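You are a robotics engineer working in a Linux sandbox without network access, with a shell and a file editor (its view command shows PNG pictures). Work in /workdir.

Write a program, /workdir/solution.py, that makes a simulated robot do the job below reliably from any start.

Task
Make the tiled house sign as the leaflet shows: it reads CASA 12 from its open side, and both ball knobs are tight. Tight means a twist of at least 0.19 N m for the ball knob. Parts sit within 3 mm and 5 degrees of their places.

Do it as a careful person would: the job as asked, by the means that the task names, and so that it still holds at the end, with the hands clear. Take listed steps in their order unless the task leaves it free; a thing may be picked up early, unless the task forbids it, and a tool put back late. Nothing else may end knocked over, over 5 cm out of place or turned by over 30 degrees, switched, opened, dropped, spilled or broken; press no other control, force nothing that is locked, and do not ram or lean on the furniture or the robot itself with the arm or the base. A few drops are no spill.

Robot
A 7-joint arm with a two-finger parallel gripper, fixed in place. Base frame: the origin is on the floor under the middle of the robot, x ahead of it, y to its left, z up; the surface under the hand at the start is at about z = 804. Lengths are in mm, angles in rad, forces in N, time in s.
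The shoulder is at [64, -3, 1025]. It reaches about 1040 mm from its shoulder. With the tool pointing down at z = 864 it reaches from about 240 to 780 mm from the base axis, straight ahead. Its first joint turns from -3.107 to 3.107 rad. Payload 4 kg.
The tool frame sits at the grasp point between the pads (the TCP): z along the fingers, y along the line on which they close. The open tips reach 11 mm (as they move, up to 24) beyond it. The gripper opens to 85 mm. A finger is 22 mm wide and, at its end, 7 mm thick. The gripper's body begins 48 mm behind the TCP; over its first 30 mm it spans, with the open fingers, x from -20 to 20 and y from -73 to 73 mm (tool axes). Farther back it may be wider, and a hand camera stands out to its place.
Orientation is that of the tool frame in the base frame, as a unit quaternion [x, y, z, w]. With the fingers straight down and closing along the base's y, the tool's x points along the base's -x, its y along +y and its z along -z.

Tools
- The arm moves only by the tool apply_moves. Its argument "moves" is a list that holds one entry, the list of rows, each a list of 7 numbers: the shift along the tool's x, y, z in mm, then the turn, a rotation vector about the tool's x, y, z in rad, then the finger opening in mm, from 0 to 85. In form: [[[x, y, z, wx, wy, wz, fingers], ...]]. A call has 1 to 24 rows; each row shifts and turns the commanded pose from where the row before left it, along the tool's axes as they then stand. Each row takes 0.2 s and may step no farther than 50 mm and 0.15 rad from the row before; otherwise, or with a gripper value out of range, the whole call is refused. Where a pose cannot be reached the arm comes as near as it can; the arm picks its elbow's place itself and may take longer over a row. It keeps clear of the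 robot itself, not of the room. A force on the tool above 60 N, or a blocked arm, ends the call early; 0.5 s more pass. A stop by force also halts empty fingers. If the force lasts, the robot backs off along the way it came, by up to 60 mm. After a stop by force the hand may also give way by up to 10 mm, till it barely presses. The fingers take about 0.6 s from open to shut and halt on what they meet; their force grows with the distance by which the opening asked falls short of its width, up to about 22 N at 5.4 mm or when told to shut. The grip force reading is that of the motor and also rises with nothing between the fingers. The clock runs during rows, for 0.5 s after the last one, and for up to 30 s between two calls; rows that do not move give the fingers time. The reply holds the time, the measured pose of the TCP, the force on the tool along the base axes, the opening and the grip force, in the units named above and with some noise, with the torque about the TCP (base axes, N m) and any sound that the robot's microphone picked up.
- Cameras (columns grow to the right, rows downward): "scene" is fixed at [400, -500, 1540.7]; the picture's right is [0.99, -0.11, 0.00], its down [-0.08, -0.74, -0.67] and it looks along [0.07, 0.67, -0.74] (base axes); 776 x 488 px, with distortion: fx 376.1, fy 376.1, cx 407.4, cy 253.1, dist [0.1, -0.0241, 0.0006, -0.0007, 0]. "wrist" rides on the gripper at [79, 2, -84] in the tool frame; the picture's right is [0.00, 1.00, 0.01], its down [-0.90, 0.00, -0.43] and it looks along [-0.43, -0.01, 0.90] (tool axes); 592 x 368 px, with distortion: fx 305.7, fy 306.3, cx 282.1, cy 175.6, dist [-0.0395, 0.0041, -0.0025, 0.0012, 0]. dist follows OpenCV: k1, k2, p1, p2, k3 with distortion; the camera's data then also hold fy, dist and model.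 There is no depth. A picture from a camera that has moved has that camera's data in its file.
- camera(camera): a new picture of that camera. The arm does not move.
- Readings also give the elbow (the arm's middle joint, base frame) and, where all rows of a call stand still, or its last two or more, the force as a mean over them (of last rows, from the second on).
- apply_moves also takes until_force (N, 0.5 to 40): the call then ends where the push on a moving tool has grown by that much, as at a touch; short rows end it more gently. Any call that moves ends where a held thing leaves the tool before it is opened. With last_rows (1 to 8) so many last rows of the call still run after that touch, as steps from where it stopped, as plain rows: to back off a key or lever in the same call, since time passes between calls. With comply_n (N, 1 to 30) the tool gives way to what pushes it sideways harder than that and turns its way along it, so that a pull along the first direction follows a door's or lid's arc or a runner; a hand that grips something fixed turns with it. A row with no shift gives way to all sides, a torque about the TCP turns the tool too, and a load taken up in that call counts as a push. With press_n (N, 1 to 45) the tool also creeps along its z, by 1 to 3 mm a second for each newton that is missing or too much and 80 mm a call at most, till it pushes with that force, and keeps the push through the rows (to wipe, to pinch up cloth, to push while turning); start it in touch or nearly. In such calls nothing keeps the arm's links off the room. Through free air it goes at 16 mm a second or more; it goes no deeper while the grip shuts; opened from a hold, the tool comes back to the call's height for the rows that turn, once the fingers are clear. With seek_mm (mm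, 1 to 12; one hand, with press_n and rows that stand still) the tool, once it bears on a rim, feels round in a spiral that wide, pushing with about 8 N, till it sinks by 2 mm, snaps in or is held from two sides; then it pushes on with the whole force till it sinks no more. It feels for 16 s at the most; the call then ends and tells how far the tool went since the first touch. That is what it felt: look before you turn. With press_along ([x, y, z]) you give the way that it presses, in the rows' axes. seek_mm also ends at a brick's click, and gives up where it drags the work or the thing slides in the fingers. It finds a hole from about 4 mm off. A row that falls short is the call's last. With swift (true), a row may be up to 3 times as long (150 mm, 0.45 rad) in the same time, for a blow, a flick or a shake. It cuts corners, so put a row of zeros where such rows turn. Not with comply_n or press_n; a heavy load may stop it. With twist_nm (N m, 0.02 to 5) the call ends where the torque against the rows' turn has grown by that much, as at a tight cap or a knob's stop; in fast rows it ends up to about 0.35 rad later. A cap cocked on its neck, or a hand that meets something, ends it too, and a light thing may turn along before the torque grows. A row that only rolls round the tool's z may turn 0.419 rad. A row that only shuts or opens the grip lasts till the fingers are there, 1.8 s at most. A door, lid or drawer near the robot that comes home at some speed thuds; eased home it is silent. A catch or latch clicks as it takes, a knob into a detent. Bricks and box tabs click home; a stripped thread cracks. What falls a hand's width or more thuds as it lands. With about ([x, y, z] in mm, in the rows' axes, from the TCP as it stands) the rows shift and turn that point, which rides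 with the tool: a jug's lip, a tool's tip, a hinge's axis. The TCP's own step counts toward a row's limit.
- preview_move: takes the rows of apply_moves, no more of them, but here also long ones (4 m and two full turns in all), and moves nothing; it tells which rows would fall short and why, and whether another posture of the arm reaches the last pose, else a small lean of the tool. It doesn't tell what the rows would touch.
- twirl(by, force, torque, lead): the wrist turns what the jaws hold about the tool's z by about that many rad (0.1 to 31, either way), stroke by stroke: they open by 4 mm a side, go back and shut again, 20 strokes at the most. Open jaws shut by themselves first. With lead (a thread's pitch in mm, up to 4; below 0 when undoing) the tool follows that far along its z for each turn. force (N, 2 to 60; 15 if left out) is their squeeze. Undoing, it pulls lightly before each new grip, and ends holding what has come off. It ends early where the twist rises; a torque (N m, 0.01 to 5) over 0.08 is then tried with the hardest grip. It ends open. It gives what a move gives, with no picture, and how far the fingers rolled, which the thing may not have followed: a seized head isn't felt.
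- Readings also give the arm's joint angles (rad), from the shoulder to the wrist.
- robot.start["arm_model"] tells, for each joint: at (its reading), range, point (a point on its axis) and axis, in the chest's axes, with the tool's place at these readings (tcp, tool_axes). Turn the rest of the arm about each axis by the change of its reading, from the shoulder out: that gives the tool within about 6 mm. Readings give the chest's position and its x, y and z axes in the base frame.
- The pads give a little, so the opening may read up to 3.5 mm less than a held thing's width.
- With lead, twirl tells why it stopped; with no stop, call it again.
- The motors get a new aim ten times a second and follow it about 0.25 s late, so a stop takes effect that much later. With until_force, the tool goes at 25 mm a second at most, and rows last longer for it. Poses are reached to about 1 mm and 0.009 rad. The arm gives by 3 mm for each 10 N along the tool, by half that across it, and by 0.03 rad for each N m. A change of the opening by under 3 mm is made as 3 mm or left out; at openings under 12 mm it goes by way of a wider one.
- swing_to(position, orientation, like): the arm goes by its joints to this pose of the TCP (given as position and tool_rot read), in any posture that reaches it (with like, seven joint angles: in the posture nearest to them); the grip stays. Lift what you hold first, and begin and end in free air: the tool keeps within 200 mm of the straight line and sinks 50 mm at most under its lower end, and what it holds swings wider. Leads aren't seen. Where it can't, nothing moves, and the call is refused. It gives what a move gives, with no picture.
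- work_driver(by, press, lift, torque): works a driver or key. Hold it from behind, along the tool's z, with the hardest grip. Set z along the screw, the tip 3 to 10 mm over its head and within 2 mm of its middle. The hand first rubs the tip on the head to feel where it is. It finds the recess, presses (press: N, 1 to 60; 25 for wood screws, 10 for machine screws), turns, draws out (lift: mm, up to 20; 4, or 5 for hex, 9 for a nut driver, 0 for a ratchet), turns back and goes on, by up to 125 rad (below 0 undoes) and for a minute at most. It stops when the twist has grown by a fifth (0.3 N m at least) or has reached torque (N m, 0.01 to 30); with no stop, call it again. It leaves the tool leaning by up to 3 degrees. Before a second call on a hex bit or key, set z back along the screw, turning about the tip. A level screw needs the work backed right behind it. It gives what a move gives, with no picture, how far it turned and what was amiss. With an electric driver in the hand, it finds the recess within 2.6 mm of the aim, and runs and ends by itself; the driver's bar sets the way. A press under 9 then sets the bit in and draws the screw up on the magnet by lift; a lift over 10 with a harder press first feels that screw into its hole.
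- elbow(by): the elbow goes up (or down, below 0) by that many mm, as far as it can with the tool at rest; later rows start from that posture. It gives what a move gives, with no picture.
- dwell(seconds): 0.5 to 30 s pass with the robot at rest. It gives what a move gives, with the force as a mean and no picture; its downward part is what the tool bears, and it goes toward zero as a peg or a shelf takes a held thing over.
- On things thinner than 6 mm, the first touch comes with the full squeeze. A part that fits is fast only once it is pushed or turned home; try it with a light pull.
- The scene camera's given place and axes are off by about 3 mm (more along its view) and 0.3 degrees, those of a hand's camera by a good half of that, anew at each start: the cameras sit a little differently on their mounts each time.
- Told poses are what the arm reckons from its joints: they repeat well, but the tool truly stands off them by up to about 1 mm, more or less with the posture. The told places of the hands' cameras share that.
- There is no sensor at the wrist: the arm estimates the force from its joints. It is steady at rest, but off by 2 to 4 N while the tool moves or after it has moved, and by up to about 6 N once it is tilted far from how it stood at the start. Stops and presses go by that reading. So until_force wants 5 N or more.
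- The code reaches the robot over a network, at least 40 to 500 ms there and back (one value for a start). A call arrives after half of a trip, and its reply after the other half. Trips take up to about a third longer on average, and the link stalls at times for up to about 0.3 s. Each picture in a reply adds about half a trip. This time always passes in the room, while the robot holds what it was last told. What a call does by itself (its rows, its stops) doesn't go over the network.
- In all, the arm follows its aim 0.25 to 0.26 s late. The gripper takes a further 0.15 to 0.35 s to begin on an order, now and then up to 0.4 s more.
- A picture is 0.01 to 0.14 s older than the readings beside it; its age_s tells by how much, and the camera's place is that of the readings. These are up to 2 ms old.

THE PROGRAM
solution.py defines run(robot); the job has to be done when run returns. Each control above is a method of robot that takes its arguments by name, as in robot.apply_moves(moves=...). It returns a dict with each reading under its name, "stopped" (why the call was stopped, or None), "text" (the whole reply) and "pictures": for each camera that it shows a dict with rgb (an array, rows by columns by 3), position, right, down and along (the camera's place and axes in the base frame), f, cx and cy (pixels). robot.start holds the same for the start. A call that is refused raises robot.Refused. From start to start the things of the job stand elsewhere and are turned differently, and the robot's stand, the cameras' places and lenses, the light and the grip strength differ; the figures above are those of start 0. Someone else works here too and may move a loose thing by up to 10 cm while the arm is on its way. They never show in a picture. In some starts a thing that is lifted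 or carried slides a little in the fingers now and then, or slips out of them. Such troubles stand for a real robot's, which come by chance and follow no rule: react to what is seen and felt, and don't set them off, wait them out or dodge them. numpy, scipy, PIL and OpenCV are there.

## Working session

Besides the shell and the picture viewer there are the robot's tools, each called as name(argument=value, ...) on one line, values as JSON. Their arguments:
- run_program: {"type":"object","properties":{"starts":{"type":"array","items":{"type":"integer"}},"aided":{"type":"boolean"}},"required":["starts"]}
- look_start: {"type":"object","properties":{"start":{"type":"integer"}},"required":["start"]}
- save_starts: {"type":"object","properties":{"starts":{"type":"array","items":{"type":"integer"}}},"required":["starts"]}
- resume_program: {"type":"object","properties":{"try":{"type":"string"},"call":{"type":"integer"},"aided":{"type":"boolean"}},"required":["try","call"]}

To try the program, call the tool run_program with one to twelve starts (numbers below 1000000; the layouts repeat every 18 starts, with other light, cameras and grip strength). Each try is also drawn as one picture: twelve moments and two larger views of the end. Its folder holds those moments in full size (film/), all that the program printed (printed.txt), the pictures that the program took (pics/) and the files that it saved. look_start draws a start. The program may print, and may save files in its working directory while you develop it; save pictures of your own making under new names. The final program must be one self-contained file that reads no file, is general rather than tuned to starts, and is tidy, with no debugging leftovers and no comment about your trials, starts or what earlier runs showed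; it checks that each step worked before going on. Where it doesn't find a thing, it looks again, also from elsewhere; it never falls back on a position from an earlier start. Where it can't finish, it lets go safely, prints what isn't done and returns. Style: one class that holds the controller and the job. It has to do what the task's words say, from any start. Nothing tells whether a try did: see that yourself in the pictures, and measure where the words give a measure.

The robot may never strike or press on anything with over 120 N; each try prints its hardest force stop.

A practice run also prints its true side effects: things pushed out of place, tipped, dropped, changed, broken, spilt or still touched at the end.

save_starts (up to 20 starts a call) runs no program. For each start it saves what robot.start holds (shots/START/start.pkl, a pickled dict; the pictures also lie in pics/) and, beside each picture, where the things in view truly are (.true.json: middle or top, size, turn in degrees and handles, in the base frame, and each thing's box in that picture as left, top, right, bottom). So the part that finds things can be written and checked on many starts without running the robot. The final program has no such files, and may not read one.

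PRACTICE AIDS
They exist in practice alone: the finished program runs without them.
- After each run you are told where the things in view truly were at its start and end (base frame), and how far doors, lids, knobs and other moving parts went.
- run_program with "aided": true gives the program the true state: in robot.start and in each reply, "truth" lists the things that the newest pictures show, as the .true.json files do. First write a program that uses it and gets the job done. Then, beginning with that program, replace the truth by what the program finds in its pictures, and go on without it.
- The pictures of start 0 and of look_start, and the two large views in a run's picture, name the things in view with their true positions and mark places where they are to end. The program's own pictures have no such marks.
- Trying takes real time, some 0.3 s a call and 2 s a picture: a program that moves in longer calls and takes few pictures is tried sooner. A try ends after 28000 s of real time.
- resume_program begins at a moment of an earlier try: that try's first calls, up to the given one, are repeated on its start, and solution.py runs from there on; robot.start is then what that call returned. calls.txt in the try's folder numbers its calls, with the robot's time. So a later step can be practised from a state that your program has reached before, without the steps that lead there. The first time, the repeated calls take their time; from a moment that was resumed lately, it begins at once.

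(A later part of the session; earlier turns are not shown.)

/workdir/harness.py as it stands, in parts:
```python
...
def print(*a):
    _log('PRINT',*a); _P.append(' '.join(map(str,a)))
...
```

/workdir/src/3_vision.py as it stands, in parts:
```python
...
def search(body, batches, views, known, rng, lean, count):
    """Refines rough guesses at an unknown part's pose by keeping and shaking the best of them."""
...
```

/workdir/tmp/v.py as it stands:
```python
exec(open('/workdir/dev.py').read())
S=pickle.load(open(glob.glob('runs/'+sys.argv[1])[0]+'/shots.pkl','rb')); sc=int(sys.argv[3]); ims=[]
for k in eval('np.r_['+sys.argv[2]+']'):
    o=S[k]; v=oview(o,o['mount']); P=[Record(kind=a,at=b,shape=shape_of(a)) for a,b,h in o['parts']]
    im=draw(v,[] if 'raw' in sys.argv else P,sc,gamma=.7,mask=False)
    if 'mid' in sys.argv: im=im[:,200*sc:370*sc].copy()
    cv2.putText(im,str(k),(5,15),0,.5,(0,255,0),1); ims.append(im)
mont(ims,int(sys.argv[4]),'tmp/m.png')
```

run_program(starts=[1806,1807,1808,1809,1810,1811])

```text
start 1806: the program ran to its end; ended at 1543 s after 670 calls; force stops 0; side effects: none; picture: runs/031_start1806/film.png
truly, at the start (base frame, mm): sign frame middle [701.0, 59.0, 856.0], turned -87.0 degrees; letter s tile middle [649.0, 419.0, 852.0], turned -83.0 degrees; lemon tile middle [553.0, 424.0, 852.0], turned -70.0 degrees; number one tile middle [640.0, 354.0, 852.0], turned 92.0 degrees; letter a tile middle [641.0, 484.0, 852.0], turned -83.0 degrees; flower tile middle [700.0, -357.0, 852.0], turned 93.0 degrees; pillar middle [472.0, 459.0, 853.0], turned -147.0 degrees; letter a tile middle [672.0, -238.0, 852.0], turned 78.0 degrees; number two tile middle [596.0, -230.0, 852.0], turned -74.0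 degrees; lemon tile middle [697.0, -291.0, 852.0], turned 93.0 degrees; letter c tile middle [562.0, 474.0, 852.0], turned 97.0 degrees; pillar middle [520.0, -261.0, 853.0], turned -77.0 degrees; top rail middle [585.0, 72.0, 844.0], turned -84.0 degrees; ball knob middle [524.0, 269.0, 818.0], turned 143.0 degrees; ball knob middle [738.0, -180.0, 819.0], turned 152.0 degrees; left tile rack middle [570.0, 409.0, 821.0], turned -83.0 degrees
truly, at the end (base frame, mm): sign frame middle [700.0, 59.0, 856.0], turned -87.0 degrees; letter s tile middle [698.0, 99.0, 850.0], turned -87.0 degrees; lemon tile middle [693.0, 215.0, 850.0], turned -87.0 degrees; number one tile middle [704.0, -19.0, 850.0], turned -87.0 degrees; letter a tile middle [697.0, 137.0, 850.0], turned -87.0 degrees; flower tile middle [702.0, 20.0, 850.0], turned -87.0 degrees; pillar middle [691.0, 256.0, 851.0], turned 24.0 degrees; letter a tile middle [700.0, 59.0, 850.0], turned -87.0 degrees; number two tile middle [706.0, -58.0, 850.0], turned -87.0 degrees; lemon tile middle [708.0, -96.0, 850.0], turned -87.0 degrees; letter c tile middle [695.0, 176.0, 850.0], turned -87.0 degrees; pillar middle [710.0, -137.0, 851.0], turned 103.0 degrees; top rail middle [699.0, 58.0, 910.0], turned -87.0 degrees; ball knob middle [691.0, 255.0, 913.0], turned 115.0 degrees; ball knob middle [710.0, -137.0, 913.0], turned -146.0 degrees; sign leaflet middle [861.0, 67.0, 939.0], turned -87.0 degrees
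The sign is finished. x1

start 1807: the program ran to its end; ended at 1318 s after 618 calls; force stops 0; side effects: none; picture: runs/031_start1807/film.png
truly, at the start (base frame, mm): sign frame middle [622.0, -11.0, 848.0], turned -89.0 degrees; letter s tile middle [464.0, 390.0, 843.0], turned -92.0 degrees; lemon tile middle [628.0, -404.0, 843.0], turned -90.0 degrees; number one tile middle [628.0, -281.0, 843.0], turned -99.0 degrees; letter a tile middle [600.0, -345.0, 843.0], turned 78.0 degrees; flower tile middle [468.0, 340.0, 843.0], turned 66.0 degrees; pillar middle [406.0, 357.0, 844.0], turned -117.0 degrees; letter a tile middle [573.0, 298.0, 843.0], turned -98.0 degrees; number two tile middle [533.0, -287.0, 843.0], turned -89.0 degrees; lemon tile middle [551.0, 360.0, 843.0], turned -94.0 degrees; letter c tile middle [566.0, 242.0, 843.0], turned -96.0 degrees; pillar middle [447.0, -302.0, 844.0], turned 5.0 degrees; top rail middle [423.0, -14.0, 837.0], turned 100.0 degrees; ball knob middle [446.0, 243.0, 818.0], turned -45.0 degrees; ball knob middle [439.0, -428.0, 818.0], turned -159.0 degrees; rail rest middle [432.0, -30.0, 807.0], turned -85.0 degrees
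truly, at the end (base frame, mm): sign frame middle [622.0, -11.0, 848.0], turned -89.0 degrees; letter s tile middle [621.0, 28.0, 841.0], turned -89.0 degrees; lemon tile middle [624.0, -167.0, 841.0], turned -89.0 degrees; number one tile middle [623.0, -89.0, 841.0], turned -89.0 degrees; letter a tile middle [622.0, -11.0, 841.0], turned -89.0 degrees; flower tile middle [622.0, -50.0, 841.0], turned -90.0 degrees; pillar middle [619.0, 185.0, 842.0], turned -149.0 degrees; letter a tile middle [621.0, 67.0, 841.0], turned -89.0 degrees; number two tile middle [623.0, -128.0, 841.0], turned -89.0 degrees; lemon tile middle [620.0, 145.0, 841.0], turned -89.0 degrees; letter c tile middle [621.0, 106.0, 841.0], turned -89.0 degrees; pillar middle [625.0, -207.0, 842.0], turned 3.0 degrees; top rail middle [621.0, -10.0, 901.0], turned 91.0 degrees; ball knob middle [619.0, 185.0, 904.0], turned 19.0 degrees; ball knob middle [624.0, -207.0, 904.0], turned -69.0 degrees; sign leaflet middle [768.0, 7.0, 930.0], turned -88.0 degrees
pillar: it is not under the hand x1; The sign is finished. x1

start 1808: the program ran to its end; ended at 1397 s after 612 calls; force stops 0; side effects: none; picture: runs/031_start1808/film.png
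truly, at the start (base frame, mm): sign frame middle [592.0, -49.0, 855.0], turned -99.0 degrees; letter s tile middle [537.0, 326.0, 850.0], turned -77.0 degrees; lemon tile middle [628.0, 351.0, 850.0], turned -79.0 degrees; number one tile middle [545.0, -340.0, 850.0], turned 83.0 degrees; letter a tile middle [532.0, -482.0, 850.0], turned -99.0 degrees; flower tile middle [513.0, 369.0, 850.0], turned -64.0 degrees; pillar middle [437.0, 345.0, 851.0], turned -83.0 degrees; letter a tile middle [524.0, -393.0, 850.0], turned -106.0 degrees; number two tile middle [648.0, 279.0, 850.0], turned 108.0 degrees; lemon tile middle [442.0, -320.0, 850.0], turned 73.0 degrees; letter c tile middle [584.0, 404.0, 850.0], turned -84.0 degrees; pillar middle [396.0, -330.0, 851.0], turned 9.0 degrees; top rail middle [445.0, -16.0, 838.0], turned -109.0 degrees; ball knob middle [580.0, 267.0, 825.0], turned -14.0 degrees; ball knob middle [452.0, -460.0, 825.0], turned -18.0 degrees; rail rest middle [422.0, -15.0, 814.0], turned -83.0 degrees
truly, at the end (base frame, mm): sign frame middle [591.0, -50.0, 855.0], turned -99.0 degrees; letter s tile middle [597.0, -11.0, 848.0], turned -99.0 degrees; lemon tile middle [615.0, 104.0, 848.0], turned -99.0 degrees; number one tile middle [580.0, -127.0, 848.0], turned -99.0 degrees; letter a tile middle [591.0, -50.0, 848.0], turned -99.0 degrees; flower tile middle [585.0, -88.0, 848.0], turned -99.0 degrees; pillar middle [620.0, 144.0, 849.0], turned -108.0 degrees; letter a tile middle [603.0, 27.0, 848.0], turned -99.0 degrees; number two tile middle [574.0, -165.0, 848.0], turned -99.0 degrees; lemon tile middle [568.0, -205.0, 848.0], turned -99.0 degrees; letter c tile middle [609.0, 66.0, 848.0], turned -99.0 degrees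; pillar middle [562.0, -244.0, 849.0], turned 54.0 degrees; top rail middle [591.0, -50.0, 908.0], turned -99.0 degrees; ball knob middle [621.0, 144.0, 911.0], turned 136.0 degrees; ball knob middle [562.0, -244.0, 911.0], turned 76.0 degrees; right tile rack middle [455.0, -391.0, 820.0], turned -100.0 degrees
The sign is finished. x1

start 1809: the program ran to its end; ended at 1711 s after 917 calls; force stops 0; side effects: sign knob1 on the floor; calculator k1 was pressed out of turn; picture: runs/031_start1809/film.png
truly, at the start (base frame, mm): sign frame middle [605.0, 122.0, 858.0], turned -83.0 degrees; letter s tile middle [474.0, 465.0, 853.0], turned -70.0 degrees; lemon tile middle [617.0, -240.0, 853.0], turned -81.0 degrees; number one tile middle [631.0, -295.0, 853.0], turned -94.0 degrees; letter a tile middle [543.0, 429.0, 853.0], turned 125.0 degrees; flower tile middle [626.0, -153.0, 853.0], turned -105.0 degrees; pillar middle [363.0, 444.0, 854.0], turned -161.0 degrees; letter a tile middle [546.0, -158.0, 853.0], turned 80.0 degrees; number two tile middle [541.0, 483.0, 853.0], turned -69.0 degrees; lemon tile middle [459.0, 515.0, 853.0], turned -75.0 degrees; letter c tile middle [503.0, 535.0, 853.0], turned 114.0 degrees; pillar middle [480.0, -162.0, 854.0], turned 174.0 degrees; top rail middle [466.0, 106.0, 843.0], turned 108.0 degrees; ball knob middle [443.0, -190.0, 822.0], turned -116.0 degrees; left tile rack middle [466.0, 455.0, 823.0], turned -69.0 degrees
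truly, at the end (base frame, mm): sign frame middle [605.0, 122.0, 858.0], turned -83.0 degrees; letter s tile middle [600.0, 161.0, 851.0], turned -83.0 degrees; lemon tile middle [624.0, -33.0, 851.0], turned -83.0 degrees; number one tile middle [614.0, 44.0, 851.0], turned -83.0 degrees; letter a tile middle [595.0, 200.0, 851.0], turned -83.0 degrees; flower tile middle [609.0, 84.0, 851.0], turned -83.0 degrees; pillar middle [581.0, 317.0, 852.0], turned 166.0 degrees; letter a tile middle [605.0, 122.0, 851.0], turned -83.0 degrees; number two tile middle [619.0, 7.0, 851.0], turned -83.0 degrees; lemon tile middle [586.0, 277.0, 851.0], turned -83.0 degrees; letter c tile middle [591.0, 238.0, 851.0], turned -83.0 degrees; pillar middle [629.0, -72.0, 852.0], turned 162.0 degrees; top rail middle [605.0, 122.0, 911.0], turned 97.0 degrees; ball knob middle [581.0, 317.0, 914.0], turned 172.0 degrees; left tile rack middle [466.0, 455.0, 823.0], turned -69.0 degrees; report middle [637.0, 691.0, 811.0], turned 4.0 degrees
truly, parts that move: calculator one key slides from 0 (shut) to 2 (open) mm: -0 at the start, -0 to 2 on the way, -0 at the end; calculator clear key slides from 0 (shut) to 2 (open) mm: -0 at the start, -0 to -0 on the way, -0 at the end; calculator seven key slides from 0 (shut) to 2 (open) mm: -0 at the start, -0 to -0 on the way, -0 at the end; calculator zero key slides from 0 (shut) to 2 (open) mm: -0 at the start, -0 to -0 on the way, -0 at the end; calculator four key slides from 0 (shut) to 2 (open) mm: -0 at the start, -0 to -0 on the way, -0 at the end
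knob: the way was blocked x1; knob: it is no longer where it was x2; knob: the fingers did not get hold of it x9; knob: the part slipped out of the finger x1; knob: it is not under the hand x1; knob: what was taken for it cannot be pi x1; knob: it is nowhere to be seen x1; Not done: knob x1

start 1810: the program ran to its end; ended at 1711 s after 671 calls; force stops 0; side effects: none; picture: runs/031_start1810/film.png
truly, at the start (base frame, mm): sign frame middle [522.0, 114.0, 854.0], turned -86.0 degrees; letter s tile middle [453.0, 390.0, 850.0], turned -92.0 degrees; lemon tile middle [528.0, -237.0, 850.0], turned 99.0 degrees; number one tile middle [378.0, 496.0, 850.0], turned -79.0 degrees; letter a tile middle [477.0, 507.0, 850.0], turned 88.0 degrees; flower tile middle [499.0, -178.0, 850.0], turned 77.0 degrees; pillar middle [311.0, 508.0, 850.0], turned 69.0 degrees; letter a tile middle [410.0, 434.0, 850.0], turned -100.0 degrees; number two tile middle [484.0, -308.0, 850.0], turned -78.0 degrees; lemon tile middle [475.0, 441.0, 850.0], turned -91.0 degrees; letter c tile middle [419.0, -199.0, 850.0], turned 79.0 degrees; pillar middle [337.0, -195.0, 850.0], turned -35.0 degrees; top rail middle [371.0, 77.0, 843.0], turned -88.0 degrees; ball knob middle [443.0, 503.0, 825.0], turned -33.0 degrees; ball knob middle [354.0, -314.0, 825.0], turned 157.0 degrees; rail rest middle [374.0, 93.0, 813.0], turned -94.0 degrees
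truly, at the end (base frame, mm): sign frame middle [522.0, 113.0, 854.0], turned -86.0 degrees; letter s tile middle [519.0, 153.0, 848.0], turned -86.0 degrees; lemon tile middle [533.0, -42.0, 848.0], turned -86.0 degrees; number one tile middle [527.0, 36.0, 848.0], turned -86.0 degrees; letter a tile middle [521.0, 114.0, 848.0], turned -86.0 degrees; flower tile middle [524.0, 74.0, 848.0], turned -86.0 degrees; pillar middle [508.0, 309.0, 848.0], turned 75.0 degrees; letter a tile middle [516.0, 191.0, 848.0], turned -86.0 degrees; number two tile middle [530.0, -4.0, 848.0], turned -86.0 degrees; lemon tile middle [510.0, 269.0, 848.0], turned -86.0 degrees; letter c tile middle [513.0, 230.0, 848.0], turned -86.0 degrees; pillar middle [535.0, -82.0, 848.0], turned -53.0 degrees; top rail middle [521.0, 113.0, 908.0], turned -86.0 degrees; ball knob middle [508.0, 309.0, 911.0], turned -24.0 degrees; ball knob middle [536.0, -82.0, 911.0], turned -152.0 degrees; right tile rack middle [432.0, -248.0, 819.0], turned -92.0 degrees
truly, parts that move: calculator seven key slides from 0 (shut) to 2 (open) mm: -0 at the start, -0 to -0 on the way, -0 at the end
The sign is finished. x1

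start 1811: the program ran to its end; ended at 1332 s after 616 calls; force stops 0; side effects: none; picture: runs/031_start1811/film.png
truly, at the start (base frame, mm): sign frame middle [556.0, -3.0, 840.0], turned -97.0 degrees; letter s tile middle [565.0, 397.0, 836.0], turned 98.0 degrees; lemon tile middle [438.0, 327.0, 836.0], turned 97.0 degrees; number one tile middle [495.0, -337.0, 836.0], turned 93.0 degrees; letter a tile middle [441.0, 394.0, 836.0], turned -88.0 degrees; flower tile middle [545.0, 344.0, 836.0], turned 93.0 degrees; pillar middle [370.0, 357.0, 837.0], turned -133.0 degrees; letter a tile middle [506.0, -422.0, 836.0], turned 84.0 degrees; number two tile middle [412.0, -307.0, 836.0], turned -96.0 degrees; lemon tile middle [526.0, 283.0, 836.0], turned -102.0 degrees; letter c tile middle [514.0, -287.0, 836.0], turned -87.0 degrees; pillar middle [347.0, -334.0, 837.0], turned -46.0 degrees; top rail middle [413.0, -4.0, 829.0], turned -74.0 degrees; ball knob middle [378.0, 253.0, 811.0], turned 56.0 degrees; ball knob middle [450.0, -439.0, 811.0], turned -5.0 degrees; rail rest middle [405.0, 17.0, 799.0], turned -73.0 degrees
truly, at the end (base frame, mm): sign frame middle [555.0, -3.0, 840.0], turned -97.0 degrees; letter s tile middle [560.0, 36.0, 834.0], turned -97.0 degrees; lemon tile middle [538.0, -158.0, 834.0], turned -97.0 degrees; number one tile middle [547.0, -81.0, 834.0], turned -97.0 degrees; letter a tile middle [564.0, 74.0, 834.0], turned -97.0 degrees; flower tile middle [551.0, -42.0, 834.0], turned -97.0 degrees; pillar middle [578.0, 192.0, 835.0], turned 140.0 degrees; letter a tile middle [555.0, -3.0, 834.0], turned -97.0 degrees; number two tile middle [542.0, -119.0, 834.0], turned -97.0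 degrees; lemon tile middle [573.0, 152.0, 834.0], turned -97.0 degrees; letter c tile middle [568.0, 112.0, 834.0], turned -97.0 degrees; pillar middle [533.0, -197.0, 835.0], turned -44.0 degrees; top rail middle [555.0, -4.0, 894.0], turned -97.0 degrees; ball knob middle [578.0, 191.0, 897.0], turned 115.0 degrees; ball knob middle [533.0, -198.0, 897.0], turned 180.0 degrees; sign leaflet middle [709.0, -41.0, 923.0], turned -94.0 degrees
The sign is finished. x1
```

```bash
cd /workdir && grep -n "seek.*knob\|^> work_on knob\|PRINT\|^< find\|< plan_grasp" runs/031_start1809/log.txt | sed -n '1,8p;38,110p' | cut -c1-220
```

```text
42:> seek knob    (280, 640) call 51
43:< seek 11.9s [('knob', np.float64(1.19), [462.0, -191.0, 825.0], 84), ('knob', np.float64(1.08), [462.0, -191.0, 819.0], 83), ('knob', np.float64(1.06), [517.0, 575.0, 823.0], 86), ('knob', np.float64(1.05), [462.0, -
56:< find 0.2s True [459.57 514.36 815.56] tilt 0.0 in frame [-407.57  -96.83    7.91]
59:< plan_grasp 0.0s (np.float64(1.1), 16, 'tilt', 0)
99:< find 0.3s True [586.7  276.96 813.61] tilt 0.0 in frame [-156.42    0.38    5.96]
107:< find 0.2s True [503.11 535.01 815.59] tilt 0.0 in frame [-422.75  -51.09    7.94]
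110:< plan_grasp 0.0s (np.float64(1.5), 16, 'tilt', 5)
154:< find 0.3s True [591.29 237.62 813.61] tilt 0.0 in frame [-116.82    0.15    5.96]
695:< find 1.1s True [605.82 121.33 890.4 ] tilt 0.4 in frame [ 0.5   0.53 82.75]
696:> work_on knob (-196.0, 0, 87.5) call 436
705:< find 0.3s True [518.14 573.92 822.41] tilt 87.3 in frame [-459.38  -31.61   14.76]
709:< plan_grasp 1.1s (np.float64(6.5), 16, 'tilt', 18)
728:PRINT knob: the way was blocked
729:> work_on knob (-196.0, 0, 87.5) call 454
742:> work_on knob (-196.0, 0, 87.5) call 463
753:< find 0.5s True [587.06 266.65 895.22] tilt 1.1 in frame [-146.02   -0.47   87.57]
756:< plan_grasp 0.4s (np.float64(0.5), 16, 'tilt', 1)
818:> work_on knob (-196.0, 0, 87.5) call 528
830:< find 0.5s True [580.63 316.65 894.66] tilt 0.2 in frame [-196.43   -0.78   87.02]
831:> work_on knob (196.0, 0, 87.5) call 535
846:> seek knob    (160, 160) call 547
847:< seek 3.8s [('knob', np.float64(1.04), [456.0, -199.0, 822.0], 88), ('knob', np.float64(0.97), [455.0, -199.0, 817.0], 81), ('knob', np.float64(0.91), [463.0, -188.0, 816.0], 80), ('knob', np.float64(0.79), [441.0, 
848:< find 4.3s False [ 462.16 -191.27  825.18] tilt 82.9 in frame [ 293.37 -179.98   17.54]
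850:PRINT knob: it is no longer where it was
851:> work_on knob (196.0, 0, 87.5) call 547
862:< find 0.3s True [ 457.3  -197.36  820.72] tilt 89.7 in frame [ 298.83 -185.54   13.07]
866:< plan_grasp 1.1s (np.float64(4.3), 16, 'tilt', 23)
881:PRINT knob: the fingers did not get hold of it
882:> work_on knob (196.0, 0, 87.5) call 564
892:< find 0.3s True [ 459.15 -195.22  820.79] tilt 89.7 in frame [ 296.93 -183.45   13.14]
896:< plan_grasp 1.1s (np.float64(4.9), 16, 'tilt', 21)
908:PRINT knob: the fingers did not get hold of it
909:> work_on knob (196.0, 0, 87.5) call 580
919:< find 0.3s True [ 462.84 -190.15  822.55] tilt 88.2 in frame [ 292.35 -179.17   14.9 ]
923:< plan_grasp 1.0s (np.float64(4.8), 16, 'tilt', 13)
936:PRINT knob: the part slipped out of the fingers
937:> work_on knob (196.0, 0, 87.5) call 596
953:> seek knob    (160, 160) call 609
968:> seek knob    (160, 160) call 624
970:< find 9.3s False [ 463.42 -189.86  978.22] tilt 88.1 in frame [ 292.13 -178.56  170.58]
972:PRINT knob: it is no longer where it was
973:> work_on knob (196.0, 0, 87.5) call 624
997:> seek knob    (280, 640) call 657
1022:> seek knob    (280, 640) call 690
1023:< seek 6.9s [('knob', np.float64(0.69), [711.0, -495.0, 816.0], 89)]
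1032:< find 0.3s True [ 707.46 -493.47  819.64] tilt 88.2 in frame [623.09  26.85  11.99]
1036:< plan_grasp 3.1s (np.float64(5.9), 16, 'tilt', 22)
1047:PRINT knob: it is not under the hand
1048:> work_on knob (196.0, 0, 87.5) call 701
1058:< find 0.4s True [ 706.56 -493.49  821.15] tilt 87.4 in frame [623.    25.96  13.5 ]
1062:< plan_grasp 2.5s (np.float64(5.7), 16, 'tilt', 33)
1074:PRINT knob: the fingers did not get hold of it
1075:> work_on knob (196.0, 0, 87.5) call 717
1085:< find 0.4s True [ 708.77 -494.27  820.97] tilt 87.4 in frame [624.04  28.06  13.32]
1089:< plan_grasp 2.9s (np.float64(6.5), 16, 'tilt', 40)
1101:PRINT knob: the fingers did not get hold of it
1102:> work_on knob (196.0, 0, 87.5) call 733
1112:< find 0.4s True [ 709.54 -495.21  821.61] tilt 87.4 in frame [625.07  28.71  13.97]
1116:< plan_grasp 3.3s (np.float64(6.9), 16, 'tilt', 32)
1130:PRINT knob: the fingers did not get hold of it
1131:> work_on knob (196.0, 0, 87.5) call 751
1141:< find 0.4s True [ 708.24 -498.4   820.92] tilt 87.9 in frame [628.08  27.04  13.27]
1145:< plan_grasp 2.9s (np.float64(6.9), 16, 'tilt', 42)
1158:PRINT knob: the fingers did not get hold of it
1159:> work_on knob (196.0, 0, 87.5) call 768
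1169:< find 0.4s True [ 712.03 -499.43  820.86] tilt 87.7 in frame [629.56  30.67  13.21]
1173:< plan_grasp 2.9s (np.float64(7.1), 16, 'tilt', 32)
1185:PRINT knob: the fingers did not get hold of it
1186:> work_on knob (196.0, 0, 87.5) call 784
1196:< find 0.3s True [ 713.07 -500.08  822.08] tilt 88.2 in frame [630.33  31.62  14.43]
1200:< plan_grasp 3.3s (np.float64(7.8), 16, 'tilt', 37)
1212:PRINT knob: the fingers did not get hold of it
1213:> work_on knob (196.0, 0, 87.5) call 800
1223:< find 0.3s True [ 712.78 -499.66  821.6 ] tilt 88.8 in frame [629.88  31.38  13.95]
1227:< plan_grasp 2.2s (np.float64(7.2), 16, 'tilt', 44)
1239:PRINT knob: the fingers did not get hold of it
1240:> work_on knob (196.0, 0, 87.5) call 816
1242:PRINT knob: what was taken for it cannot be picked up
1243:> work_on knob (196.0, 0, 87.5) call 816
1267:> seek knob    (280, 640) call 849
1292:> seek knob    (280, 640) call 882
```

View /workdir/runs/031_start1809/film.png

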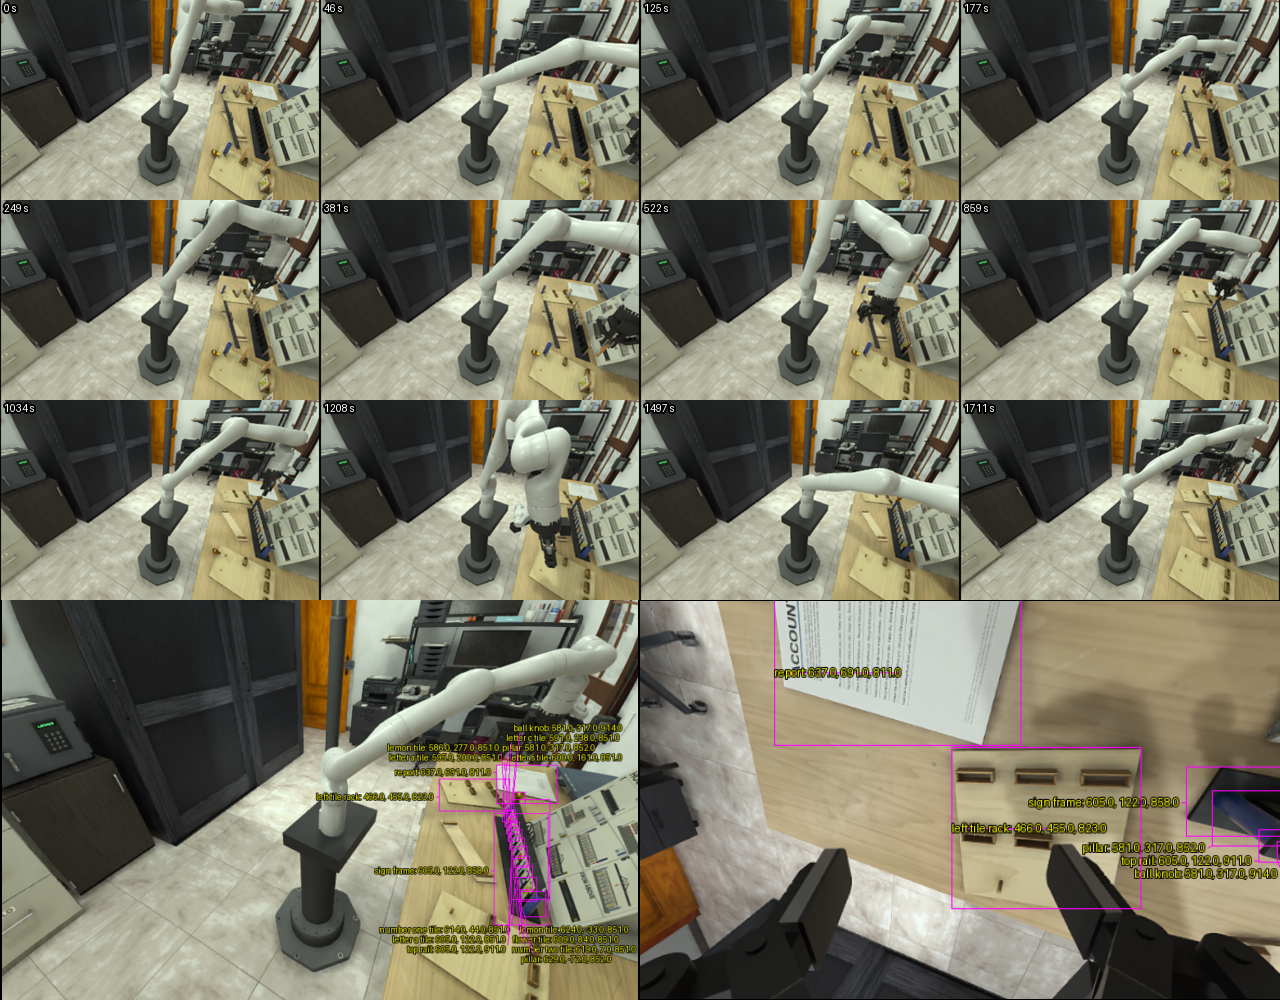

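```bash
cd /workdir && sed -n '709,730p;831,936p' runs/031_start1809/log.txt | cut -c1-215 | grep -v "^> still\|^< still"
```

```text
< plan_grasp 1.1s (np.float64(6.5), 16, 'tilt', 18)
  #443 697.8 apply 13  [516.3, 598.3, 971.1] F [-0.9, -1.3, -1.0] Mz 0.06 gap 42.4 q3,7 0.161 0.824
  #444 702.2 apply 7 {'until_force': 18.0} [514.6, 599.2, 873.6] F [0.8, -0.8, -0.8] Mz 0.38 gap 42.4 q3,7 0.15 0.785
  #445 703.2 swing   [516.2, 598.8, 875.1] F [0.3, -0.8, -1.2] Mz 0.17 gap 42.4 q3,7 0.15 0.789
  #447 PIC 84
    fit knob 0.72 [-0.9   0.26  0.04] [-0.   0.  50.6]
  #448 706.7 apply 8 {'until_force': 6.0} [515.6, 599.0, 838.6] F [0.3, -0.3, -1.3] Mz 0.2 gap 42.4 q3,7 0.15 0.768
  #449 708.3 apply 2  [515.7, 599.0, 838.7] F [0.0, 0.1, -1.2] Mz 0.2 gap 27.2 q3,7 0.15 0.766 mean force: [0.12, -0.12, -1.15]
  #450 710.1 apply 5 {'until_force': 18.0} [515.5, 598.7, 863.1] F [1.1, -0.7, -2.5] Mz -0.04 gap 27.2 q3,7 0.147 0.778
> set_down  call 450
  #451 712.1 apply 4  [515.1, 598.0, 989.9] F [0.3, -1.3, -2.1] Mz 0.19 gap 27.2 q3,7 0.141 0.829
  #452 718.2 apply 24  [540.5, 455.8, 1014.0] F [0.6, -0.1, -1.7] Mz 0.14 gap 27.2 q3,7 0.251 -1.101
  #453 723.6 apply 24  [566.3, 313.2, 1038.0] F [-0.3, -0.9, -1.7] Mz 0.02 gap 27.2 q3,7 -1.827 -2.733
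  #454 726.4 apply 10  [573.7, 275.4, 1051.4] F [-1.8, -1.0, -0.3] Mz -0.12 gap 27.2 q3,7 -2.007 -3.063 the upper arm leant on something, up to 69 N hardest press of base, trunk or arm so far: 68 N stops so far: 1 s
! set_down RuntimeError('the way was blocked') 
! stand_up RuntimeError('the way was blocked') 
! work_on RuntimeError('the way was blocked') 
PRINT knob: the way was blocked
> work_on knob (-196.0, 0, 87.5) call 454
> stand_up knob call 454
> work_on knob (196.0, 0, 87.5) call 535
> find knob call 535
  #536 1046.1 apply 11  [449.9, -171.9, 989.0] F [0.0, -0.9, -3.3] Mz -0.05 gap 85.2 q3,7 -0.124 1.424 hardest press of base, trunk or arm so far: 68 N stops so far: 1
  #538 PIC 92
  #539 1051.1 apply 11  [479.0, -218.1, 987.0] F [-0.8, -0.3, -1.0] Mz 0.06 gap 85.2 q3,7 0.22 0.047 hardest press of base, trunk or arm so far: 68 N stops so far: 1
  #541 PIC 93
    fit knob 0.27 [ 2.12 -1.2  -1.35] [ -2.  -11.6 137.9]
  #542 1053.4 apply 2  [534.8, -172.9, 1025.8] F [-0.1, -0.1, -0.9] Mz -0.1 gap 85.2 q3,7 0.148 0.14 hardest press of base, trunk or arm so far: 68 N stops so far: 1
  #544 PIC 94
  #545 1059.8 apply 22  [354.2, -189.1, 1040.8] F [2.0, -2.4, -1.2] Mz 0.3 gap 85.2 q3,7 0.621 -2.409 hardest press of base, trunk or arm so far: 68 N stops so far: 1
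  #547 PIC 95
> seek knob    (160, 160) call 547
< seek 3.8s [('knob', np.float64(1.04), [456.0, -199.0, 822.0], 88), ('knob', np.float64(0.97), [455.0, -199.0, 817.0], 81), ('knob', np.float64(0.91), [463.0, -188.0, 816.0], 80), ('knob', np.float64(0.79), [441.0,
< find 4.3s False [ 462.16 -191.27  825.18] tilt 82.9 in frame [ 293.37 -179.98   17.54]
! work_on RuntimeError('it is no longer where it was') 
PRINT knob: it is no longer where it was
> work_on knob (196.0, 0, 87.5) call 547
> find knob call 547
  #548 1067.3 swing   [354.6, -189.1, 1040.8] F [2.3, -2.5, -1.1] Mz 0.3 gap 85.2 q3,7 0.62 -2.405 hardest press of base, trunk or arm so far: 68 N stops so far: 1
  #549 1068.5 apply 3  [428.7, -205.4, 986.3] F [-1.8, -0.7, -1.4] Mz 0.15 gap 85.2 q3,7 0.571 -2.159 hardest press of base, trunk or arm so far: 68 N stops so far: 1
  #551 PIC 96
  #552 1072.1 swing   [427.9, -204.8, 986.5] F [-0.3, -0.6, -2.4] Mz -0.01 gap 85.2 q3,7 0.047 -2.349 hardest press of base, trunk or arm so far: 68 N stops so far: 1
  #553 1074.9 apply 11  [481.6, -216.2, 986.5] F [-0.8, -0.7, -2.0] Mz -0.03 gap 85.2 q3,7 -0.272 -0.944 hardest press of base, trunk or arm so far: 68 N stops so far: 1
  #555 PIC 97
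    fit knob 0.65 [ 0.08 -0.04 -0.27] [17.5 16.1 84.7]
< find 0.3s True [ 457.3  -197.36  820.72] tilt 89.7 in frame [ 298.83 -185.54   13.07]
> stand_up knob call 555
> pick knob   call 555
> plan_grasp knob   call 555
< plan_grasp 1.1s (np.float64(4.3), 16, 'tilt', 23)
  #556 1078.7 apply 4  [437.9, -172.1, 974.6] F [-0.1, -0.1, -1.0] Mz 0.2 gap 42.4 q3,7 -0.232 -1.321 hardest press of base, trunk or arm so far: 68 N stops so far: 1
  #557 1083.4 apply 7 {'until_force': 18.0} [438.3, -172.0, 872.7] F [-0.2, -1.3, -1.7] Mz 0.38 gap 42.4 q3,7 -0.166 -1.618 hardest press of base, trunk or arm so far: 68 N stops so far: 1
  #558 1084.2 swing   [438.3, -172.0, 872.9] F [-0.5, -1.4, -1.5] Mz 0.4 gap 42.4 q3,7 -0.166 -1.618 hardest press of base, trunk or arm so far: 68 N stops so far: 1
  #560 PIC 98
    fit knob 0.64 [-0.45  0.19 -0.01] [  0.    0.  152.1]
  #561 1087.9 apply 8 {'until_force': 6.0} [438.5, -172.0, 842.7] F [0.8, -0.9, 1.0] Mz 0.15 gap 42.4 q3,7 -0.11 -1.716 hardest press of base, trunk or arm so far: 68 N stops so far: 1 stopped in row 8: the force on
  #562 1089.2 apply 4 {'until_force': 6.0} [438.6, -172.1, 842.6] F [0.3, -0.6, 0.2] Mz 0.21 gap 42.4 q3,7 -0.105 -1.721 hardest press of base, trunk or arm so far: 68 N stops so far: 1 stopped in row 4: the force o
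  #563 1090.0 apply 1  [438.1, -172.2, 843.9] F [0.8, -1.8, -0.5] Mz 0.09 gap 42.4 q3,7 -0.106 -1.716 hardest press of base, trunk or arm so far: 68 N stops so far: 1
  #564 1091.0 apply 2  [437.8, -171.9, 873.5] F [1.6, -1.6, -1.6] Mz -0.18 gap 42.4 q3,7 -0.15 -1.614 hardest press of base, trunk or arm so far: 68 N stops so far: 1
! pick RuntimeError('the fingers did not get hold of it') 
! stand_up RuntimeError('the fingers did not get hold of it') 
! work_on RuntimeError('the fingers did not get hold of it') 
PRINT knob: the fingers did not get hold of it
> work_on knob (196.0, 0, 87.5) call 564
> find knob call 564
  #565 1092.8 apply 3  [438.3, -172.1, 973.5] F [-0.1, -0.5, -2.1] Mz -0.01 gap 85.2 q3,7 -0.223 -1.323 hardest press of base, trunk or arm so far: 68 N stops so far: 1
  #566 1095.5 apply 10  [428.1, -196.3, 986.9] F [0.1, 0.6, -1.7] Mz 0.01 gap 85.2 q3,7 -0.106 -1.646 hardest press of base, trunk or arm so far: 68 N stops so far: 1
  #568 PIC 99
  #569 1099.5 apply 10  [494.5, -189.6, 986.6] F [-0.9, -1.2, -1.8] Mz 0.15 gap 85.2 q3,7 -0.394 -0.529 hardest press of base, trunk or arm so far: 68 N stops so far: 1
  #571 PIC 100
    fit knob 0.69 [-0.06  0.09  0.03] [ -1.2  -0.7 109.8]
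< find 0.3s True [ 459.15 -195.22  820.79] tilt 89.7 in frame [ 296.93 -183.45   13.14]
> stand_up knob call 571
> pick knob   call 571
> plan_grasp knob   call 571
< plan_grasp 1.1s (np.float64(4.9), 16, 'tilt', 21)
  #572 1103.7 apply 6  [436.8, -172.6, 974.7] F [0.6, -2.9, 0.1] Mz 0.25 gap 42.0 q3,7 -0.415 -0.478 hardest press of base, trunk or arm so far: 68 N stops so far: 1
  #573 1108.3 apply 7 {'until_force': 18.0} [436.3, -173.4, 874.2] F [0.3, 0.1, 0.9] Mz 0.02 gap 42.0 q3,7 -0.307 -0.822 hardest press of base, trunk or arm so far: 68 N stops so far: 1
  #574 1109.2 swing   [437.2, -172.2, 875.2] F [0.4, -0.6, -1.8] Mz 0.09 gap 42.0 q3,7 -0.309 -0.822 hardest press of base, trunk or arm so far: 68 N stops so far: 1
  #576 PIC 101
  #577 1112.9 apply 8 {'until_force': 6.0} [437.0, -172.1, 841.9] F [-1.2, -1.4, -0.7] Mz 0.12 gap 42.0 q3,7 -0.244 -0.986 hardest press of base, trunk or arm so far: 68 N stops so far: 1 stopped in row 8: the force
  #578 1114.3 apply 2 {'until_force': 6.0} [437.1, -171.7, 841.8] F [-0.9, -2.9, -0.8] Mz 0.06 gap 42.0 q3,7 -0.244 -0.984 hardest press of base, trunk or arm so far: 68 N stops so far: 1 stopped in row 2: the force
  #579 1115.1 apply 1  [437.7, -172.4, 842.5] F [-0.2, -2.7, -2.3] Mz 0.12 gap 42.0 q3,7 -0.246 -0.977 hardest press of base, trunk or arm so far: 68 N stops so far: 1
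  #580 1116.3 apply 3  [435.9, -171.8, 875.9] F [-1.2, -2.6, -1.5] Mz 0.16 gap 42.0 q3,7 -0.321 -0.831 hardest press of base, trunk or arm so far: 68 N stops so far: 1
! pick RuntimeError('the fingers did not get hold of it') 
! stand_up RuntimeError('the fingers did not get hold of it') 
! work_on RuntimeError('the fingers did not get hold of it') 
PRINT knob: the fingers did not get hold of it
> work_on knob (196.0, 0, 87.5) call 580
> find knob call 580
  #581 1118.1 apply 3  [435.9, -171.5, 973.9] F [-0.7, -0.9, -1.9] Mz -0.03 gap 85.2 q3,7 -0.438 -0.483 hardest press of base, trunk or arm so far: 68 N stops so far: 1
  #582 1120.7 apply 10  [466.3, -190.4, 986.2] F [-1.8, -1.3, -0.6] Mz -0.03 gap 85.2 q3,7 -0.314 -0.99 hardest press of base, trunk or arm so far: 68 N stops so far: 1
  #584 PIC 102
  #585 1124.8 apply 10  [395.2, -202.1, 986.2] F [0.1, 0.3, 0.7] Mz 0.02 gap 85.2 q3,7 -0.005 -2.072 hardest press of base, trunk or arm so far: 68 N stops so far: 1
  #587 PIC 103
    fit knob 0.76 [ 0.2  -0.42  1.12] [-12.6 -21.9 256. ]
< find 0.3s True [ 462.84 -190.15  822.55] tilt 88.2 in frame [ 292.35 -179.17   14.9 ]
> stand_up knob call 587
> pick knob   call 587
> plan_grasp knob   call 587
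< plan_grasp 1.0s (np.float64(4.8), 16, 'tilt', 13)
  #588 1128.9 apply 6  [434.7, -180.1, 973.4] F [0.0, -0.2, 0.4] Mz 0.07 gap 42.0 q3,7 0.019 -2.567 hardest press of base, trunk or arm so far: 68 N stops so far: 1
  #589 1133.5 apply 7 {'until_force': 18.0} [435.9, -179.1, 875.4] F [-2.4, -1.6, -1.7] Mz 0.33 gap 42.0 q3,7 -0.002 -2.456 hardest press of base, trunk or arm so far: 68 N stops so far: 1
  #590 1134.3 swing   [435.4, -179.6, 875.6] F [-0.7, -1.5, -1.1] Mz 0.35 gap 42.0 q3,7 -0.002 -2.452 hardest press of base, trunk or arm so far: 68 N stops so far: 1
  #592 PIC 104
  #593 1137.9 apply 8 {'until_force': 6.0} [435.4, -179.2, 838.9] F [-0.8, -1.6, -0.3] Mz 0.29 gap 42.0 q3,7 -0.03 -2.398 hardest press of base, trunk or arm so far: 68 N stops so far: 1
  #594 1139.7 apply 2  [435.4, -179.1, 839.2] F [-0.9, -1.8, 0.0] Mz 0.31 gap 27.2 q3,7 -0.03 -2.398 mean force: [-0.86, -1.85, -0.23] hardest press of base, trunk or arm so far: 68 N stops so far: 1
  #595 1141.3 apply 5 {'until_force': 18.0} [436.2, -179.2, 863.5] F [-1.1, -1.4, -0.7] Mz 0.07 gap 27.2 q3,7 0.003 -2.428 hardest press of base, trunk or arm so far: 68 N stops so far: 1
> set_down  call 595
  #596 1143.3 apply 4  [435.9, -179.5, 994.8] F [0.6, -1.5, -3.1] Mz 0.15 gap 0.0 q3,7 0.093 -2.567 hardest press of base, trunk or arm so far: 68 N stops so far: 1 stopped in row 4: the held thing left the tool; th
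! set_down RuntimeError('the part slipped out of the fingers') 
! stand_up RuntimeError('the part slipped out of the fingers') 
! work_on RuntimeError('the part slipped out of the fingers') 
PRINT knob: the part slipped out of the fingers
```

```bash
cd /workdir && cat > tmp/g1.py <<'EOF'
import glob,re,sys
for f in sorted(glob.glob('runs/0[23]*/log.txt')):
    if int(f[5:8])<24: continue
    L=open(f).read().split('\n')
    q3=[abs(float(m.group(1))) for l in L for m in [re.search(r'q3,7 (\S+)',l)] if m]
    out=[]
    for i,l in enumerate(L):
        if l.startswith('> pick knob'):
            fz=[x for x in L[max(0,i-4):i] if x.startswith('< find')]
            m=re.search(r'\[\s*(\S+)\s+(\S+)\s+([\d.]+)\s*\] tilt (\S+) in frame \[\s*\S+\s+\S+\s+([-\d.]+)',fz[-1]) if fz else None
            if not m: continue
            bench=float(m.group(3))-float(m.group(5)); tilt=float(m.group(4))
            if tilt<30: continue
            pt=''
            for j in range(i,min(i+40,len(L))):
                if L[j].startswith('< plan_grasp'): pt=re.search(r"'tilt', (\d+)",L[j]).group(1)
                if L[j].startswith('!'): out.append('miss'); break
                if L[j].startswith('> set_down'):
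                    g=re.search(r'\[\S+, \S+, (\S+)\] F.*gap (\S+)',L[j-2])
                    slip=any('slipped' in x for x in L[j:j+8])
                    out.append('(z%.0f t%s tcp%.0f g%s%s)'%(float(m.group(5)),pt,float(g.group(1))-bench,g.group(2),' SLIP' if slip else '')); break
    ks=[l for l in L if l.startswith('< seek') and "'knob'" in l][:1]
    su=re.findall(r'float64\((\S+)\), \[(\S+), (\S+),',ks[0]) if ks else []
    acc=[]
    for s,x,y in su:
        if all(abs(float(x)-a[1])+abs(float(y)-a[2])>70 for a in acc): acc.append((float(s),float(x),float(y)))
    print(f[5:-8].replace('_start',':'),'q3max %.2f'%max(q3,default=0),'lean' if any('leant' in l for l in L) else '',[a[0] for a in acc],*out)
EOF
python3 tmp/g1.py; python3 tmp/v.py 031_start1809 98,103,104,105 1 2 raw >/dev/null
```

```text
024:0 q3max 1.37  [1.25, 1.06]Traceback (most recent call last):
  File "/workdir/tmp/g1.py", line 21, in <module>
    out.append('(z%.0f t%s tcp%.0f g%s%s)'%(float(m.group(5)),pt,float(g.group(1))-bench,g.group(2),' SLIP' if slip else '')); break
                                                                       ^^^^^^^
AttributeError: 'NoneType' object has no attribute 'group'
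```

View /workdir/tmp/m.png

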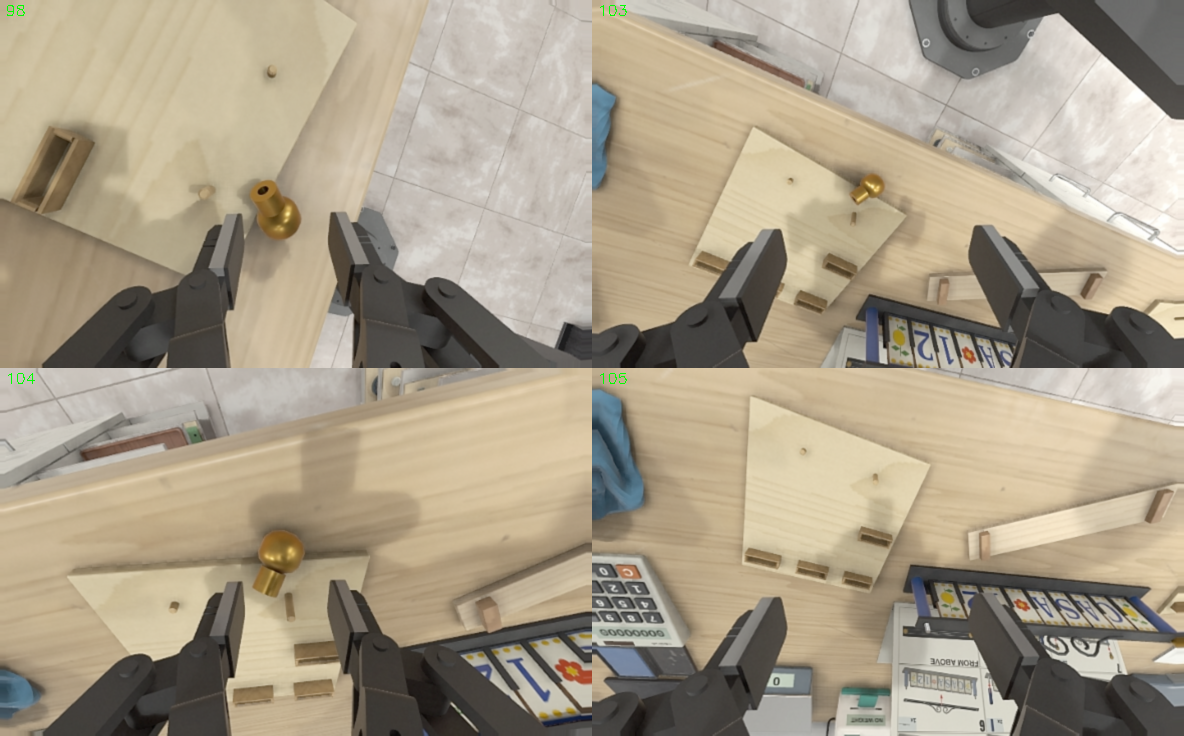

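```bash
cd /workdir && sed -i "s/^                    slip=any/                    if not g: break\n                    slip=any/; s/<24: continue/<25: continue/" tmp/g1.py && python3 tmp/g1.py
```

```text
025:10 q3max 1.63  [1.18]
025:11 q3max 1.50  [1.2, 1.16]
025:4 q3max 1.57  [1.25, 1.18]
025:6 q3max 0.86  [1.27, 1.16] miss miss miss miss miss miss miss miss miss miss miss miss miss miss miss
025:7 q3max 0.81  [1.25, 1.23]
025:8 q3max 1.74  [1.25, 1.21]
026:12 q3max 1.22  [1.1, 1.04]
026:14 q3max 1.03  [0.88, 0.84]
026:15 q3max 1.54  [1.26, 0.92]
026:18 q3max 1.43  [1.24, 1.16]
026:24 q3max 1.34  [1.17, 0.87]
026:27 q3max 1.31  [1.09, 0.97]
027:19 q3max 1.87  [1.03, 0.97]
027:22 q3max 2.49  [1.24, 1.21, 0.85] miss miss
027:28 q3max 1.62  [0.99, 0.75] miss
027:33 q3max 1.96  [1.09, 0.81] miss miss miss miss miss
028:100123 q3max 1.30  [1.14, 1.12]
028:2024 q3max 1.12  [1.13, 1.11] miss
028:31337 q3max 1.44  [1.07, 0.82] miss miss
028:54321 q3max 1.69  [1.13, 0.91] miss
028:777 q3max 1.58  [1.06, 0.97]
028:999001 q3max 1.17  [1.13, 1.05]
029:20 q3max 1.12  [1.3, 1.23] (z18 t32 tcp30 g25.5 SLIP) (z10 t20 tcp29 g26.2) (z9 t14 tcp55 g37.6) (z7 t15 tcp27 g24.7) miss (z7 t9 tcp55 g27.0) miss miss (z12 t15 tcp53 g38.0) (z12 t22 tcp29 g25.1)
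029:23 q3max 1.40  [1.2, 1.13] (z19 t30 tcp36 g25.2 SLIP) (z20 t17 tcp37 g25.2) (z8 t14 tcp31 g27.2)
029:25 q3max 1.40  [1.22, 1.19, 0.77] (z20 t19 tcp38 g27.2) (z20 t18 tcp37 g26.5)
029:29 q3max 1.43  [1.29, 1.2] (z19 t23 tcp36 g25.6) (z19 t21 tcp37 g27.2)
029:31 q3max 1.71  [1.19, 0.96]
029:35 q3max 1.06  [1.01, 0.82] miss miss miss (z20 t22 tcp40 g27.2) (z7 t22 tcp27 g24.8 SLIP)
030:1800 q3max 1.41  [1.19, 1.0] (z20 t28 tcp36 g26.9) (z20 t19 tcp38 g25.6)
030:1801 q3max 1.33  [1.12, 1.06] (z20 t6 tcp39 g27.2) (z19 t16 tcp39 g27.2)
030:1802 q3max 1.54  [1.23, 1.2] (z7 t23 tcp28 g25.2) (z18 t28 tcp31 g26.9)
030:1803 q3max 1.55  [1.19, 1.14] (z17 t26 tcp28 g25.6) (z21 t18 tcp35 g25.2)
030:1804 q3max 1.28  [1.23, 1.22] (z20 t23 tcp36 g25.2) (z20 t18 tcp37 g25.5)
030:1805 q3max 1.36  [1.25, 1.11] (z20 t28 tcp37 g25.2) (z7 t8 tcp27 g25.5)
031:1806 q3max 1.10  [1.1, 1.03] (z7 t14 tcp27 g24.9) (z13 t1 tcp54 g38.1) (z13 t25 tcp29 g25.5)
031:1807 q3max 1.22  [1.08, 1.05] (z20 t17 tcp38 g27.1) (z21 t19 tcp38 g25.7)
031:1808 q3max 1.52  [1.21, 1.21] (z20 t14 tcp37 g25.7) (z21 t20 tcp35 g24.8)
031:1809 q3max 2.06 lean [1.19, 1.06] (z15 t18 tcp31 g27.2) miss miss (z15 t13 tcp32 g27.2 SLIP) miss miss miss miss miss miss miss miss
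031:1810 q3max 1.71  [1.24] (z21 t17 tcp38 g27.2) (z20 t20 tcp36 g24.9)
031:1811 q3max 1.20  [1.03, 1.02] (z20 t20 tcp37 g25.5) (z19 t28 tcp37 g25.5)
```

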